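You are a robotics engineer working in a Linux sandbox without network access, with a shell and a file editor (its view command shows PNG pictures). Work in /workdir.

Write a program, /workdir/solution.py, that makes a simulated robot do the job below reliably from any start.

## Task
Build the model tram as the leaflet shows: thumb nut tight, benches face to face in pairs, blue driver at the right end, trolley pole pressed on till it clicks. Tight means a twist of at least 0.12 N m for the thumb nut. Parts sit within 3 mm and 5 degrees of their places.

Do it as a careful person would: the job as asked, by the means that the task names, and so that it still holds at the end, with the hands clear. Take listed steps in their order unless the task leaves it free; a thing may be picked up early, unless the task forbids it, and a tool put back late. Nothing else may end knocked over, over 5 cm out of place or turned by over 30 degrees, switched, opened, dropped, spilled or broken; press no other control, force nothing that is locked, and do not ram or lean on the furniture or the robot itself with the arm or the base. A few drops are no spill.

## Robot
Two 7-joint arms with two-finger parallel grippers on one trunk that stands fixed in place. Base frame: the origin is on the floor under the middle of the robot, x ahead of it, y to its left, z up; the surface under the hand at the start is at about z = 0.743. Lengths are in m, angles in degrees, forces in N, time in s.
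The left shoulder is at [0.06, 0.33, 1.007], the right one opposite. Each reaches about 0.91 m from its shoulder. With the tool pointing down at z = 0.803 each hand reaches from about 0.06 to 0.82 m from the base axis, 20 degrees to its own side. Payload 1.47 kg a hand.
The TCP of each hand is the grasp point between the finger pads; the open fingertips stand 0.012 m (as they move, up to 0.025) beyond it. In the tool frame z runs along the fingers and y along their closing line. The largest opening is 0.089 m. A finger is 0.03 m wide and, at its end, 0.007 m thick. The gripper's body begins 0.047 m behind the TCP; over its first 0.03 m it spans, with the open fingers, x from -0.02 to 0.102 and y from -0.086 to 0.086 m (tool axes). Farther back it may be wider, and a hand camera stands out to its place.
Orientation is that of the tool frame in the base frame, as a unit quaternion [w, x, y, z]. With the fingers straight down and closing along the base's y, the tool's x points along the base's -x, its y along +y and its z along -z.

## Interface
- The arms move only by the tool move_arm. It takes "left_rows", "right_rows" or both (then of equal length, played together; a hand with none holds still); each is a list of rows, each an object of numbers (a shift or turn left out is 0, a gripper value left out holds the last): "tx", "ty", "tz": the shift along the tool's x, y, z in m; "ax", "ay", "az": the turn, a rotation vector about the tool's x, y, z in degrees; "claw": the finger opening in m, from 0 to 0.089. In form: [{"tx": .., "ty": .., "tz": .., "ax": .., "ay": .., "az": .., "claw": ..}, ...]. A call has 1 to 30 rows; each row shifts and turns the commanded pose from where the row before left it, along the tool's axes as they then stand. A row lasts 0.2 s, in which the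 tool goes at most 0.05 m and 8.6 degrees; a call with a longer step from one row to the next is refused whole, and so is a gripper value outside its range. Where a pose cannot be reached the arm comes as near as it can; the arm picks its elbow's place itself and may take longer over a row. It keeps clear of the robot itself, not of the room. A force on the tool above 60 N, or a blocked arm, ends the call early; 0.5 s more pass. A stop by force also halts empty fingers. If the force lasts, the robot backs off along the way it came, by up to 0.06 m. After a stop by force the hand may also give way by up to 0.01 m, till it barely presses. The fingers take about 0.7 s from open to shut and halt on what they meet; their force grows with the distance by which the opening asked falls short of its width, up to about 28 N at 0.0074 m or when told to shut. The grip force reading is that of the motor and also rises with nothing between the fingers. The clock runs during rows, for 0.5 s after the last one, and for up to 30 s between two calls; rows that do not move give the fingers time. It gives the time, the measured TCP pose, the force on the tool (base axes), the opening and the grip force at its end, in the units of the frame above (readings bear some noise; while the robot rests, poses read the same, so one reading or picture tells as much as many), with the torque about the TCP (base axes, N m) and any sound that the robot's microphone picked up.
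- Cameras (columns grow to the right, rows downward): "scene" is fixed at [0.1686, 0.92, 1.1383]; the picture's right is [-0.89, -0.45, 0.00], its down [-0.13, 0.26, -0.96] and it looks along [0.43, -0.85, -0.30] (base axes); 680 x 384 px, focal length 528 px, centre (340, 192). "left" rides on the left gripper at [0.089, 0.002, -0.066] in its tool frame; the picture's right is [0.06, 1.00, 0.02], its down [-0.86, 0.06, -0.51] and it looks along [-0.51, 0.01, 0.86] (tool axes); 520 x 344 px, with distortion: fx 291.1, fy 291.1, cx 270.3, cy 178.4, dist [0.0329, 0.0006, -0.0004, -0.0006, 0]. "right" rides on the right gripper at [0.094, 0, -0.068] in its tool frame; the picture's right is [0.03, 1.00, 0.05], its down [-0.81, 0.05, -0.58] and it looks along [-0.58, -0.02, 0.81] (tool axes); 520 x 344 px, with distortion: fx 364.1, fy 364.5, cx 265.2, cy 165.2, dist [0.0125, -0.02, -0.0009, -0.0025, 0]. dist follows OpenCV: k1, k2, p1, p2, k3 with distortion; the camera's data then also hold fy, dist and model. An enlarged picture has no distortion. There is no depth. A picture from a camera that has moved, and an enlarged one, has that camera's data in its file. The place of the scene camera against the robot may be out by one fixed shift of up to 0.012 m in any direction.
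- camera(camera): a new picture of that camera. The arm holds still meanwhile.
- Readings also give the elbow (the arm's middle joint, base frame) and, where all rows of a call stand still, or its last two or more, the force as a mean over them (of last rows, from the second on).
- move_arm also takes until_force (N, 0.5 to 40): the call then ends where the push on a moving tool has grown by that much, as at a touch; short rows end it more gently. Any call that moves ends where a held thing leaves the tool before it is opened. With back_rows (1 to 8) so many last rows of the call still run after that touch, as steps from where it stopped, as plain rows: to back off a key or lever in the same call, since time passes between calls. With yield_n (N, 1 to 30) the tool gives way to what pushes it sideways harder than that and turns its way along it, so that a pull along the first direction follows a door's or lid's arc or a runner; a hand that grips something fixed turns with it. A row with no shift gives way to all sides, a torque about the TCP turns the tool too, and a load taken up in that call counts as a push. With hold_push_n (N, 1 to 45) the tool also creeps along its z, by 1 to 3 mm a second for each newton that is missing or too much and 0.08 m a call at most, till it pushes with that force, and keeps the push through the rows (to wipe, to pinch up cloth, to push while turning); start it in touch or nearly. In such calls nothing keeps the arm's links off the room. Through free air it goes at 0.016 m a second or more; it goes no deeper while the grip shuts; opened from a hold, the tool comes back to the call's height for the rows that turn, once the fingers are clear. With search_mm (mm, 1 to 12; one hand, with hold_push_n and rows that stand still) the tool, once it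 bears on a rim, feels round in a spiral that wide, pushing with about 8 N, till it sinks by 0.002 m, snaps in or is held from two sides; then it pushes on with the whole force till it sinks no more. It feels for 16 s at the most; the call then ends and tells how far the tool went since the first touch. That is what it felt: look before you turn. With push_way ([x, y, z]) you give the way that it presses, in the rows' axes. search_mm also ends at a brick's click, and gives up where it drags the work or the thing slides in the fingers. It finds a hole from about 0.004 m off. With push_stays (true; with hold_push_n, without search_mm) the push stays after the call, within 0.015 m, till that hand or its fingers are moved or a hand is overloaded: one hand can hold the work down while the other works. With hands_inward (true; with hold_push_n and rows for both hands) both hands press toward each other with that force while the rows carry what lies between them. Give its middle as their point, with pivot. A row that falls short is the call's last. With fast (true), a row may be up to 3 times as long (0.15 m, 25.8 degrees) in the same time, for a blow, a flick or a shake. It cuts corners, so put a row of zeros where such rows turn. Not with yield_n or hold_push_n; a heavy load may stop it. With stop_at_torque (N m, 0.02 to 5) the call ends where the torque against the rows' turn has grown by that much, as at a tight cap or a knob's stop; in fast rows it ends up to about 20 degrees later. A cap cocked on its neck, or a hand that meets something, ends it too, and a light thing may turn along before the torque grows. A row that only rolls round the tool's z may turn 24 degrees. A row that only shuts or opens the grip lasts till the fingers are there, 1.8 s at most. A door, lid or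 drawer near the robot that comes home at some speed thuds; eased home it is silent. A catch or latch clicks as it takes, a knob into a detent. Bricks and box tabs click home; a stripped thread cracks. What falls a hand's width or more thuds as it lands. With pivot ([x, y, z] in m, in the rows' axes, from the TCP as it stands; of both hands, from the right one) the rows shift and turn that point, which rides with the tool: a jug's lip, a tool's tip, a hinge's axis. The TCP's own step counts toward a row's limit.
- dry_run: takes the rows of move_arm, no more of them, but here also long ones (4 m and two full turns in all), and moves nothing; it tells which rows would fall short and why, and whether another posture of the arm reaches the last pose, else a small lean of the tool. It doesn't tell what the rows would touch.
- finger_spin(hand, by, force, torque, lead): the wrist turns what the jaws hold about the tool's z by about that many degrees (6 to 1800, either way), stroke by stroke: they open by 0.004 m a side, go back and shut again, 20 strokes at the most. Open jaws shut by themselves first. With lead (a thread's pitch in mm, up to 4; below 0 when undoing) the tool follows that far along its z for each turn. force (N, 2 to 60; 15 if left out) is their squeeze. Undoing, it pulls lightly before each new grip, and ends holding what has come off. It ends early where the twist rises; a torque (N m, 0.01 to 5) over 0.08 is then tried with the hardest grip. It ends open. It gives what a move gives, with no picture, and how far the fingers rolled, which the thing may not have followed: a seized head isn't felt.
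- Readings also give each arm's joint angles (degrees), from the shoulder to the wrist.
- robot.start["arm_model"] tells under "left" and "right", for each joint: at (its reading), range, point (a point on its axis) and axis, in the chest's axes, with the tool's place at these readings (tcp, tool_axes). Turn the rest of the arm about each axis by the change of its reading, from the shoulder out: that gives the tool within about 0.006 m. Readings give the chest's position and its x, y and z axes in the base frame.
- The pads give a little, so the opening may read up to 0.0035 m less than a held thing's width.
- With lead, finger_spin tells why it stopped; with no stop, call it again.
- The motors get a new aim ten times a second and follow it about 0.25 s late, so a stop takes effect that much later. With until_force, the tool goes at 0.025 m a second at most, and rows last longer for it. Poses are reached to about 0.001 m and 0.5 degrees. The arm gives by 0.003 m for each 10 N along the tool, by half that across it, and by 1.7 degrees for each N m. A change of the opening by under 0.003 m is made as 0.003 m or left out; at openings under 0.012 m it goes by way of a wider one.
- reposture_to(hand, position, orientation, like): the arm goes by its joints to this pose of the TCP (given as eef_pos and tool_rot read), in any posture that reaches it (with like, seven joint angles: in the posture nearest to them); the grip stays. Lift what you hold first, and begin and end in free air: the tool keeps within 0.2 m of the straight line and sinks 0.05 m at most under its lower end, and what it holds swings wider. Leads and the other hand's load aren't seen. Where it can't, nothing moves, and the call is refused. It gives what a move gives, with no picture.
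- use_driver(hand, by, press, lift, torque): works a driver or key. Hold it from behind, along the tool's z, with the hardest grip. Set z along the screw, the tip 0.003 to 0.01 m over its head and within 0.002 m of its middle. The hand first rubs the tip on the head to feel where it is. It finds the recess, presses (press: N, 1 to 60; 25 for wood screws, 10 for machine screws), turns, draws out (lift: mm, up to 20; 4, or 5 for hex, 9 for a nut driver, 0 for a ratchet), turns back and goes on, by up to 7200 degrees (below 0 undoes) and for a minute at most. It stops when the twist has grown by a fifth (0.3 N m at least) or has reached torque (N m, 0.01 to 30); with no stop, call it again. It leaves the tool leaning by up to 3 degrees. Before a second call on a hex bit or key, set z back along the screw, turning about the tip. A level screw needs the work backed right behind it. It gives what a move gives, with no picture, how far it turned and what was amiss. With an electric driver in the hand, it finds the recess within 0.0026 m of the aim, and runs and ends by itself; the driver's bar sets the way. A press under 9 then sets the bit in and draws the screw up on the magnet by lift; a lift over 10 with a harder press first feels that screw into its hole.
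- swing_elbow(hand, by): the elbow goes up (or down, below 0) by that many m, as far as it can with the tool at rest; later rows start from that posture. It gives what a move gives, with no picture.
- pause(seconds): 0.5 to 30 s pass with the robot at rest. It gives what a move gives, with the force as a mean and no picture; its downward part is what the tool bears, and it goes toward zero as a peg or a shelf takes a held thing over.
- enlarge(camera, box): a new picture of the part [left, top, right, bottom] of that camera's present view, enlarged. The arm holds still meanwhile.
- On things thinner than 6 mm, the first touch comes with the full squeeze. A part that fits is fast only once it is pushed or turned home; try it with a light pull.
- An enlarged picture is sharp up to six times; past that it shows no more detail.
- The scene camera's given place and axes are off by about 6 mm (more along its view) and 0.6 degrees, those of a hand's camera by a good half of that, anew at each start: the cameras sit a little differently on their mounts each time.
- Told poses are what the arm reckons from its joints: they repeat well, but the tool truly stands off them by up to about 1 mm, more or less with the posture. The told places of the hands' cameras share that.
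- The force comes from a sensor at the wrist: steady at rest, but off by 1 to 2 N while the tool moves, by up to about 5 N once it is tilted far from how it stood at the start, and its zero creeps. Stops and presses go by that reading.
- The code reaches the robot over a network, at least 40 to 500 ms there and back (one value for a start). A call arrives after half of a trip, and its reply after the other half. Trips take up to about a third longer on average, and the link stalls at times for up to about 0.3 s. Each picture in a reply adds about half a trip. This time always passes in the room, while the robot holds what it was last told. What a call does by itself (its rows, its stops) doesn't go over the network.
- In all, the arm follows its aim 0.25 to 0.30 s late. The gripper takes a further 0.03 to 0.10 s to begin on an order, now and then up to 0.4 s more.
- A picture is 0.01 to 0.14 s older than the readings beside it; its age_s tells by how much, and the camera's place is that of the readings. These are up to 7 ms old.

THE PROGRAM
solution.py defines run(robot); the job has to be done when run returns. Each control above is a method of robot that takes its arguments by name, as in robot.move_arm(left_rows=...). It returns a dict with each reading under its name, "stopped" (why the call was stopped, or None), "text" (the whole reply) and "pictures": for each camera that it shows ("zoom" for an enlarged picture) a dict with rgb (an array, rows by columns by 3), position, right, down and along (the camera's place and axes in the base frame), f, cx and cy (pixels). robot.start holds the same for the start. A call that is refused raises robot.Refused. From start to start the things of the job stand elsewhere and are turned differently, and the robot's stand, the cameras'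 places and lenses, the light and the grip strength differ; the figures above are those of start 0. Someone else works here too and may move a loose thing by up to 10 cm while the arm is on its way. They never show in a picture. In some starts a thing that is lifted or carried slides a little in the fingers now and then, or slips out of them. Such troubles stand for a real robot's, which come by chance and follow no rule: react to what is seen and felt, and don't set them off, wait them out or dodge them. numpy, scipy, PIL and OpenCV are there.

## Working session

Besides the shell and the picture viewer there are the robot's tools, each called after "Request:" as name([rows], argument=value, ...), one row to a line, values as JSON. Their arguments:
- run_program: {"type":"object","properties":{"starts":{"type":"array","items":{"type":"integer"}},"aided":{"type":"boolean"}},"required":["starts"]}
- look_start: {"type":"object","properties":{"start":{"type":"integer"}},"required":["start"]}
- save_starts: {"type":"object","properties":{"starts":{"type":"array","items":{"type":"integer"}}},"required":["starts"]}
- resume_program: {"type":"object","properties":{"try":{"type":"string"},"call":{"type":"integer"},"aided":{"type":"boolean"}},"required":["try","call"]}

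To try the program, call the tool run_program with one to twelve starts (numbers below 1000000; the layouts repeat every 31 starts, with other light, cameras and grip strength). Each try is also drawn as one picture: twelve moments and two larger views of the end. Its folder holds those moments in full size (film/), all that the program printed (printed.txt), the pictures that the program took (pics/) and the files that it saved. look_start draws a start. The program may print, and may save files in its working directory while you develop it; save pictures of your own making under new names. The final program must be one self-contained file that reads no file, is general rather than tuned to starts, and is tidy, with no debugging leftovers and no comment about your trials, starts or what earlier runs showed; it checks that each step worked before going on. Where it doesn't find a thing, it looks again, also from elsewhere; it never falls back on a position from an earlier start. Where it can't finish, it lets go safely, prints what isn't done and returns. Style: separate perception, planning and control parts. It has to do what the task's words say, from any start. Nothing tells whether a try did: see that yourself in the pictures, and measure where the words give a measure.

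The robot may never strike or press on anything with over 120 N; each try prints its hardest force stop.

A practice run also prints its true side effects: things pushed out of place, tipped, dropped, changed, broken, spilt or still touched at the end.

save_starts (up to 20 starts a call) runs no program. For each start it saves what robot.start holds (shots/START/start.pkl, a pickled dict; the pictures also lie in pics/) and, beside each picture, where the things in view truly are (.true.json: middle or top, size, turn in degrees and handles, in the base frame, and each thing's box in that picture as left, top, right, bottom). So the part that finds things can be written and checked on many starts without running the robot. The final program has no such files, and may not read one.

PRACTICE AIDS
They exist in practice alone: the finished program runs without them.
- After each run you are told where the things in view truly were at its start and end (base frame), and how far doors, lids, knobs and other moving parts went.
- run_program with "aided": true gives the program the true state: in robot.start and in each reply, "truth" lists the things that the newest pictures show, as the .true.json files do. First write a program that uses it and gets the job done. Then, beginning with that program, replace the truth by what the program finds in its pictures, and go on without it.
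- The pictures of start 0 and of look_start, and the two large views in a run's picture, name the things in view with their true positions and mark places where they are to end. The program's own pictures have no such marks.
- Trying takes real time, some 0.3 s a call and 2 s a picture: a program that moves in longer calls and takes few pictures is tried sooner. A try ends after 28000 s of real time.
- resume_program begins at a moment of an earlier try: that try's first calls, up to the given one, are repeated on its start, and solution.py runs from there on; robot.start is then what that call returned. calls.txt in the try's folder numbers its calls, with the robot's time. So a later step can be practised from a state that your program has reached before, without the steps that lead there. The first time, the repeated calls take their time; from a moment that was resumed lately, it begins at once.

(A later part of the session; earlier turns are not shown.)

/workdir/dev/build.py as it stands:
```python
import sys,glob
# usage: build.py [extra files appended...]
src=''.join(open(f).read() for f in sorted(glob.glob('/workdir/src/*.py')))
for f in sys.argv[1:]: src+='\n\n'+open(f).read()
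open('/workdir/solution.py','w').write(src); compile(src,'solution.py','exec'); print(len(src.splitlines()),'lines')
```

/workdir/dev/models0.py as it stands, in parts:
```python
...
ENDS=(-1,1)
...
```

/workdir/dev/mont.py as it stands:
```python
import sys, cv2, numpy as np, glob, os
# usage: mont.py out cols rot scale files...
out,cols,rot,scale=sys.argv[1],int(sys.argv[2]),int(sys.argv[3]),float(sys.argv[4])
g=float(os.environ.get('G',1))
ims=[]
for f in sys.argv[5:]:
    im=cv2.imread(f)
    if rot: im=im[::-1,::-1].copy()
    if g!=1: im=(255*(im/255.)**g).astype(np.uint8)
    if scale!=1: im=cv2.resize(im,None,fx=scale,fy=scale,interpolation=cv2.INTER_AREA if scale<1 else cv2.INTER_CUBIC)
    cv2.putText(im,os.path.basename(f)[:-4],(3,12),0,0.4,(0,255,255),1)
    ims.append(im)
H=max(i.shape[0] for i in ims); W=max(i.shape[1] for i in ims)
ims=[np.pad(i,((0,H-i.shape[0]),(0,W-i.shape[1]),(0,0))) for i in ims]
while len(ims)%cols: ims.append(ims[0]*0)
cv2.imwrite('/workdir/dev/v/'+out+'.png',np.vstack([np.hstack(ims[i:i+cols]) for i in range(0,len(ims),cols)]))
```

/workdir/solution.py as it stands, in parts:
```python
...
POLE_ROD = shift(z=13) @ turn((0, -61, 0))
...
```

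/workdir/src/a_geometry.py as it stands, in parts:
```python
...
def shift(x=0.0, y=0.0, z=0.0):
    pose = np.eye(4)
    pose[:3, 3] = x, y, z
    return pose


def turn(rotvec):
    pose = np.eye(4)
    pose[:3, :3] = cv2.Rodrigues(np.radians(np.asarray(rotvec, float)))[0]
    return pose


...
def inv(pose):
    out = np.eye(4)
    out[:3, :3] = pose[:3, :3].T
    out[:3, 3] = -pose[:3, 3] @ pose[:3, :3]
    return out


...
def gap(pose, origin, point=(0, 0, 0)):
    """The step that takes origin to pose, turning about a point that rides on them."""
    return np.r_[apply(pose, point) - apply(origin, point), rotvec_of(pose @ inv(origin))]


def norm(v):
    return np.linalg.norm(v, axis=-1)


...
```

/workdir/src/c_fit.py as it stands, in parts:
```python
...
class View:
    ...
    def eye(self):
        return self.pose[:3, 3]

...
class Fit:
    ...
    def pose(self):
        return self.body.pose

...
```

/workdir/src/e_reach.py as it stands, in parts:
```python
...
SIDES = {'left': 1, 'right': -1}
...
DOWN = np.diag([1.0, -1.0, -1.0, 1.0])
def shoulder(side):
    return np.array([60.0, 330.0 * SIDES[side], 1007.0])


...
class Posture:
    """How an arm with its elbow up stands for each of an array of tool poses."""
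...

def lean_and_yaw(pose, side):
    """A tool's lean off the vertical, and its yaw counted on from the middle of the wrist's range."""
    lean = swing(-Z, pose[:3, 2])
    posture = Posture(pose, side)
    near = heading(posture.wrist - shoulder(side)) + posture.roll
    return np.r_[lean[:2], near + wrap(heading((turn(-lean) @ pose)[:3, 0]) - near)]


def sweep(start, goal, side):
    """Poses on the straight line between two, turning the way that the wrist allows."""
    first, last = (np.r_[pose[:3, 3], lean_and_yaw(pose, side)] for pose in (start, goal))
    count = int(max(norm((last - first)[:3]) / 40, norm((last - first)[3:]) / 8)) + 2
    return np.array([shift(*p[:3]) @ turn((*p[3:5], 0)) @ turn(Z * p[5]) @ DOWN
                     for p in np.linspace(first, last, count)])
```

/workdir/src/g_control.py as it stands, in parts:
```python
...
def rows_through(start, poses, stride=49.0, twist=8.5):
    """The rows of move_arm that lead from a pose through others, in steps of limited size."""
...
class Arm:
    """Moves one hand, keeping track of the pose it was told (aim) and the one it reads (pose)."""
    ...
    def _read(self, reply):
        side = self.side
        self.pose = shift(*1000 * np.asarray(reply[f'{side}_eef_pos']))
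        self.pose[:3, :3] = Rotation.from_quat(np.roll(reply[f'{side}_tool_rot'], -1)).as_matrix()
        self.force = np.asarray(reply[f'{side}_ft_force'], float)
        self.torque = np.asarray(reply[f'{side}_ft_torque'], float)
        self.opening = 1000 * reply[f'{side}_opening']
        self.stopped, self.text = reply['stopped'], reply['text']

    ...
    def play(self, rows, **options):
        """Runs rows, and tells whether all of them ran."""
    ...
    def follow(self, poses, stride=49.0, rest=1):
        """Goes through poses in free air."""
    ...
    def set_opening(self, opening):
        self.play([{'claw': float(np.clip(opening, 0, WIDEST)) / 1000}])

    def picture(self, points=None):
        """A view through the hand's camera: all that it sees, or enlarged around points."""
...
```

View /workdir/dev/v/a.png

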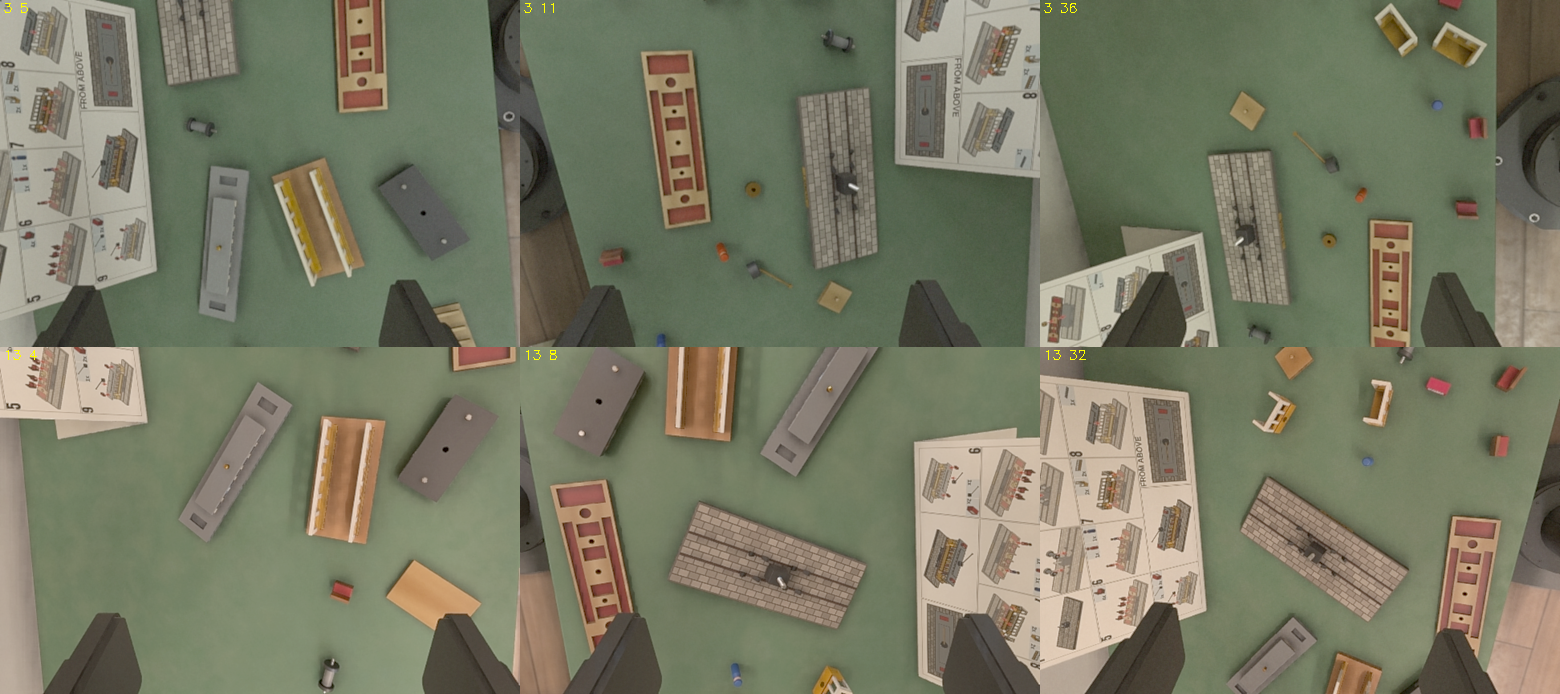

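```bash
cd /workdir && python3 - <<'E'
s=open('src/e_reach.py').read()
s=s.replace('''def lean_and_yaw(pose, side):''','''def lean_and_yaw(pose, side, roll=None):''')
s=s.replace('''shoulder(side)) + posture.roll
''','''shoulder(side)) + (posture.roll if roll is None else roll)
''')
s=s.replace('''def sweep(start, goal, side):''','''def sweep(start, goal, side, roll=None):''')
s=s.replace('''    first, last = (np.r_[pose[:3, 3], lean_and_yaw(pose, side)] for pose in (start, goal))
''','''    first, last = np.r_[start[:3, 3], lean_and_yaw(start, side, roll)], np.r_[goal[:3, 3], lean_and_yaw(goal, side)]
''')
open('src/e_reach.py','w').write(s)
s=open('src/g_control.py').read()
s=s.replace('''        self.stopped, self.text =''','''        self.roll = SIDES[side] * reply[f'{side}_joint angles'][6]
        self.elbow = 1000 * np.asarray(reply[f'{side}_elbow'])
        self.stopped, self.text =''')
open('src/g_control.py','w').write(s)
E
cat > dev/x2.py <<'E'
def run(robot):
    A=Arm(robot,'right'); B=Arm(robot,'left'); log=open('log.txt','w')
    def go(a,T,tag='',**k):
        path=sweep(a.aim,T,a.side,a.roll)[1:]
        try: a.follow(path,**k)
        except Setback as e: pass
        print(tag,gap(a.pose,T).round(1),a.force,[l for l in a.text.splitlines() if 'reach' in l or 'stop' in l or 'lean' in l],file=log,flush=True)
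    for lean,off,s,flipA,flipB in ((0,0,48,0,0),(20,-6,48,0,180),(-20,-6,48,180,180)):
        go(A,shift(450,-300,950)@turn(Z*-90)@DOWN); go(B,shift(450,300,950)@turn(Z*90)@DOWN)
        A.set_opening(0); B.set_opening(36)
        gB=shift(off,0,3+24.8)@turn(Z*flipB)@DOWN
        best=None
        for e in ENDS:
          R=np.eye(4); R[:3,1]=X; R[:3,2]=e*Y; R[:3,0]=np.cross(X,e*Y)
          gA=POLE_ROD@shift(z=s)@turn(X*-e*abs(lean))@R@turn(Z*flipA)@shift(z=3-24.2)
          for az in range(-60,61,15):
            for ln in range(20,75,10):
                for roll in range(0,360,15):
                    TB=shift(480,20,920)@turn(Z*az)@turn(X*-ln)@turn(Z*roll)@DOWN; TA=TB@inv(gB)@gA
                    c=Posture(TB,'left').strain+Posture(TA,'right').strain+norm(TA[:3,2]-(0,.7,-.7))+norm(TB[:3,2]-(0,-.7,-.7))
                    if best is None or c<best[0]: best=c,TA,TB
        c,TA,TB=best; print('case',lean,off,s,flipA,flipB,c,file=log)
        go(A,TA,'A'); go(B,TB@shift(z=-70),'B70')
        for d in (40,20,10,0):
            r=robot.dry_run(left_rows=rows_through(B.aim,[TB@shift(z=-d)])); print(d,r['text'][-250:],file=log)
        if lean:
            B.play(rows_through(B.aim,[TB],5),until_force=4); B.aim=B.pose; print('end',gap(B.pose,TB).round(1),B.force,B.text[-300:],file=log)
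            A.picture(); B.picture(); robot.enlarge(camera='scene',box=[250,0,500,170])
            go(B,TB@shift(z=-70),'B70')
E
python3 dev/build.py dev/x2.py
```

```text
978 lines
```

Request:
run_program(starts=[2], aided=true)

```text
start 2: the program ran to its end; ended at 85 s after 42 calls; force stops 0; side effects: none; picture: runs/013_start2/film.png
truly, at the start (base frame, m): cobbled plinth middle [0.646, 0.052, 0.768], turned 126.0 degrees; wheelset middle [0.346, 0.359, 0.747], turned -34.0 degrees; wheelset middle [0.528, -0.208, 0.747], turned -83.0 degrees; tram truck middle [0.381, 0.205, 0.749], turned 96.0 degrees; tram floor middle [0.469, -0.01, 0.74], turned -92.0 degrees; tram bench middle [0.616, -0.132, 0.751], turned -180.0 degrees; tram bench middle [0.442, -0.297, 0.751], turned -147.0 degrees; tram bench middle [0.73, -0.196, 0.751], turned -140.0 degrees; tram bench middle [0.462, -0.441, 0.751], turned -156.0 degrees; driver figure middle [0.462, -0.166, 0.756], turned 82.0 degrees; passenger figure middle [0.416, -0.332, 0.756], turned 112.0 degrees; tram side middle [0.515, 0.268, 0.768], turned -59.0 degrees; tram side middle [0.552, 0.291, 0.768], turned 121.0 degrees; tram cab middle [0.385, -0.492, 0.764], turned 170.0 degrees; tram cab middle [0.651, -0.19, 0.764], turned 149.0 degrees; tram roof middle [0.779, 0.364, 0.752], turned -63.0 degrees
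truly, at the end (base frame, m): cobbled plinth middle [0.646, 0.052, 0.768], turned 126.0 degrees; wheelset middle [0.346, 0.359, 0.747], turned -34.0 degrees; wheelset middle [0.528, -0.208, 0.747], turned -83.0 degrees; tram truck middle [0.381, 0.205, 0.749], turned 96.0 degrees; tram floor middle [0.469, -0.01, 0.74], turned -92.0 degrees; tram bench middle [0.616, -0.132, 0.751], turned -180.0 degrees; tram bench middle [0.442, -0.297, 0.751], turned -147.0 degrees; tram bench middle [0.73, -0.196, 0.751], turned -140.0 degrees; tram bench middle [0.462, -0.441, 0.751], turned -156.0 degrees; driver figure middle [0.462, -0.166, 0.756], turned 82.0 degrees; passenger figure middle [0.416, -0.332, 0.756], turned 112.0 degrees; tram side middle [0.515, 0.268, 0.768], turned -59.0 degrees; tram side middle [0.552, 0.291, 0.768], turned 121.0 degrees; tram cab middle [0.385, -0.492, 0.764], turned 170.0 degrees; tram cab middle [0.651, -0.19, 0.764], turned 149.0 degrees; tram roof middle [0.779, 0.364, 0.752], turned -63.0 degrees
```

```bash
cd /workdir; grep -v -E "^(left_|right_|chest|.*joints allow)" runs/013_start2/log.txt | tr -s ' ' | cut -c1-260; G=0.7 python3 dev/mont.py a 3 0 0.9 runs/013_start2/pics/*zoom.png
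```

```text
 [-0.1 0.1 -1.6 -0.2 -0. 0.1] [-0.7 0.4 0. ] []
 [-0.2 -0.2 -1.9 -0.3 0. 0.1] [-0.2 0.1 0.1] []
case 0 0 48 0 0 0.6323167933628617
A [-0.5 -0. -0.2 0.2 0.2 0.1] [0.3 0.1 0. ] []
B70 [-0.3 -0.4 -1.4 0. 0.1 -0. ] [-0.4 0. -0.1] []
40 every row is in reach
20 every row is in reach
10 every row is in reach
0 every row is in reach
 [-0.8 -0.2 -1.1 0.1 -0.1 0.2] [-0.5 -0.1 0. ] []
 [-0.5 -0.3 -1.6 -0.1 -0.1 0. ] [0. 0. 0.2] []
case 20 -6 48 0 180 0.36179684561809744
A [-0.8 0.5 -1. 0.3 0.1 0.2] [ 0.1 0.2 -0.1] []
B70 [ 0.2 -0.1 -1.1 -0.1 -0.2 0.1] [-0.5 0.4 0.1] []
40 every row is in reach
20 every row is in reach
10 every row is in reach
0 every row is in reach
end [-0.8 -0.7 -1.7 -0.1 -0.2 0.2] [-0.3 0.1 0.3] ening: 0.0
B70 [ 0.6 0.2 0.2 0. 0.2 -0.1] [-0.5 0.3 -0.1] []
 [-0.3 -0.2 -1.5 0.2 0. 0.3] [-0.6 0.6 0.4] []
 [ 1.5 0.6 1.1 0. 0.2 -0.3] [-0.1 -0.3 0. ] []
case -20 -6 48 180 180 0.17913217536634093
A [-0.8 0.4 -1.3 0.2 -0. 0.1] [ 0. -0.1 0.5] []
B70 [ 1. 0.3 0.3 0. 0.1 -0.3] [-0.4 0.3 0.1] []
40 every row is in reach
20 every row is in reach
10 every row is in reach
0 every row is in reach
end [-0.1 0.4 0.1 0.1 0.2 -0.3] [-0.3 0.1 0.2] ng: 0.0
B70 [-0.2 0.1 0.2 -0. -0.2 -0.1] [-0.4 0.4 0. ] []
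```

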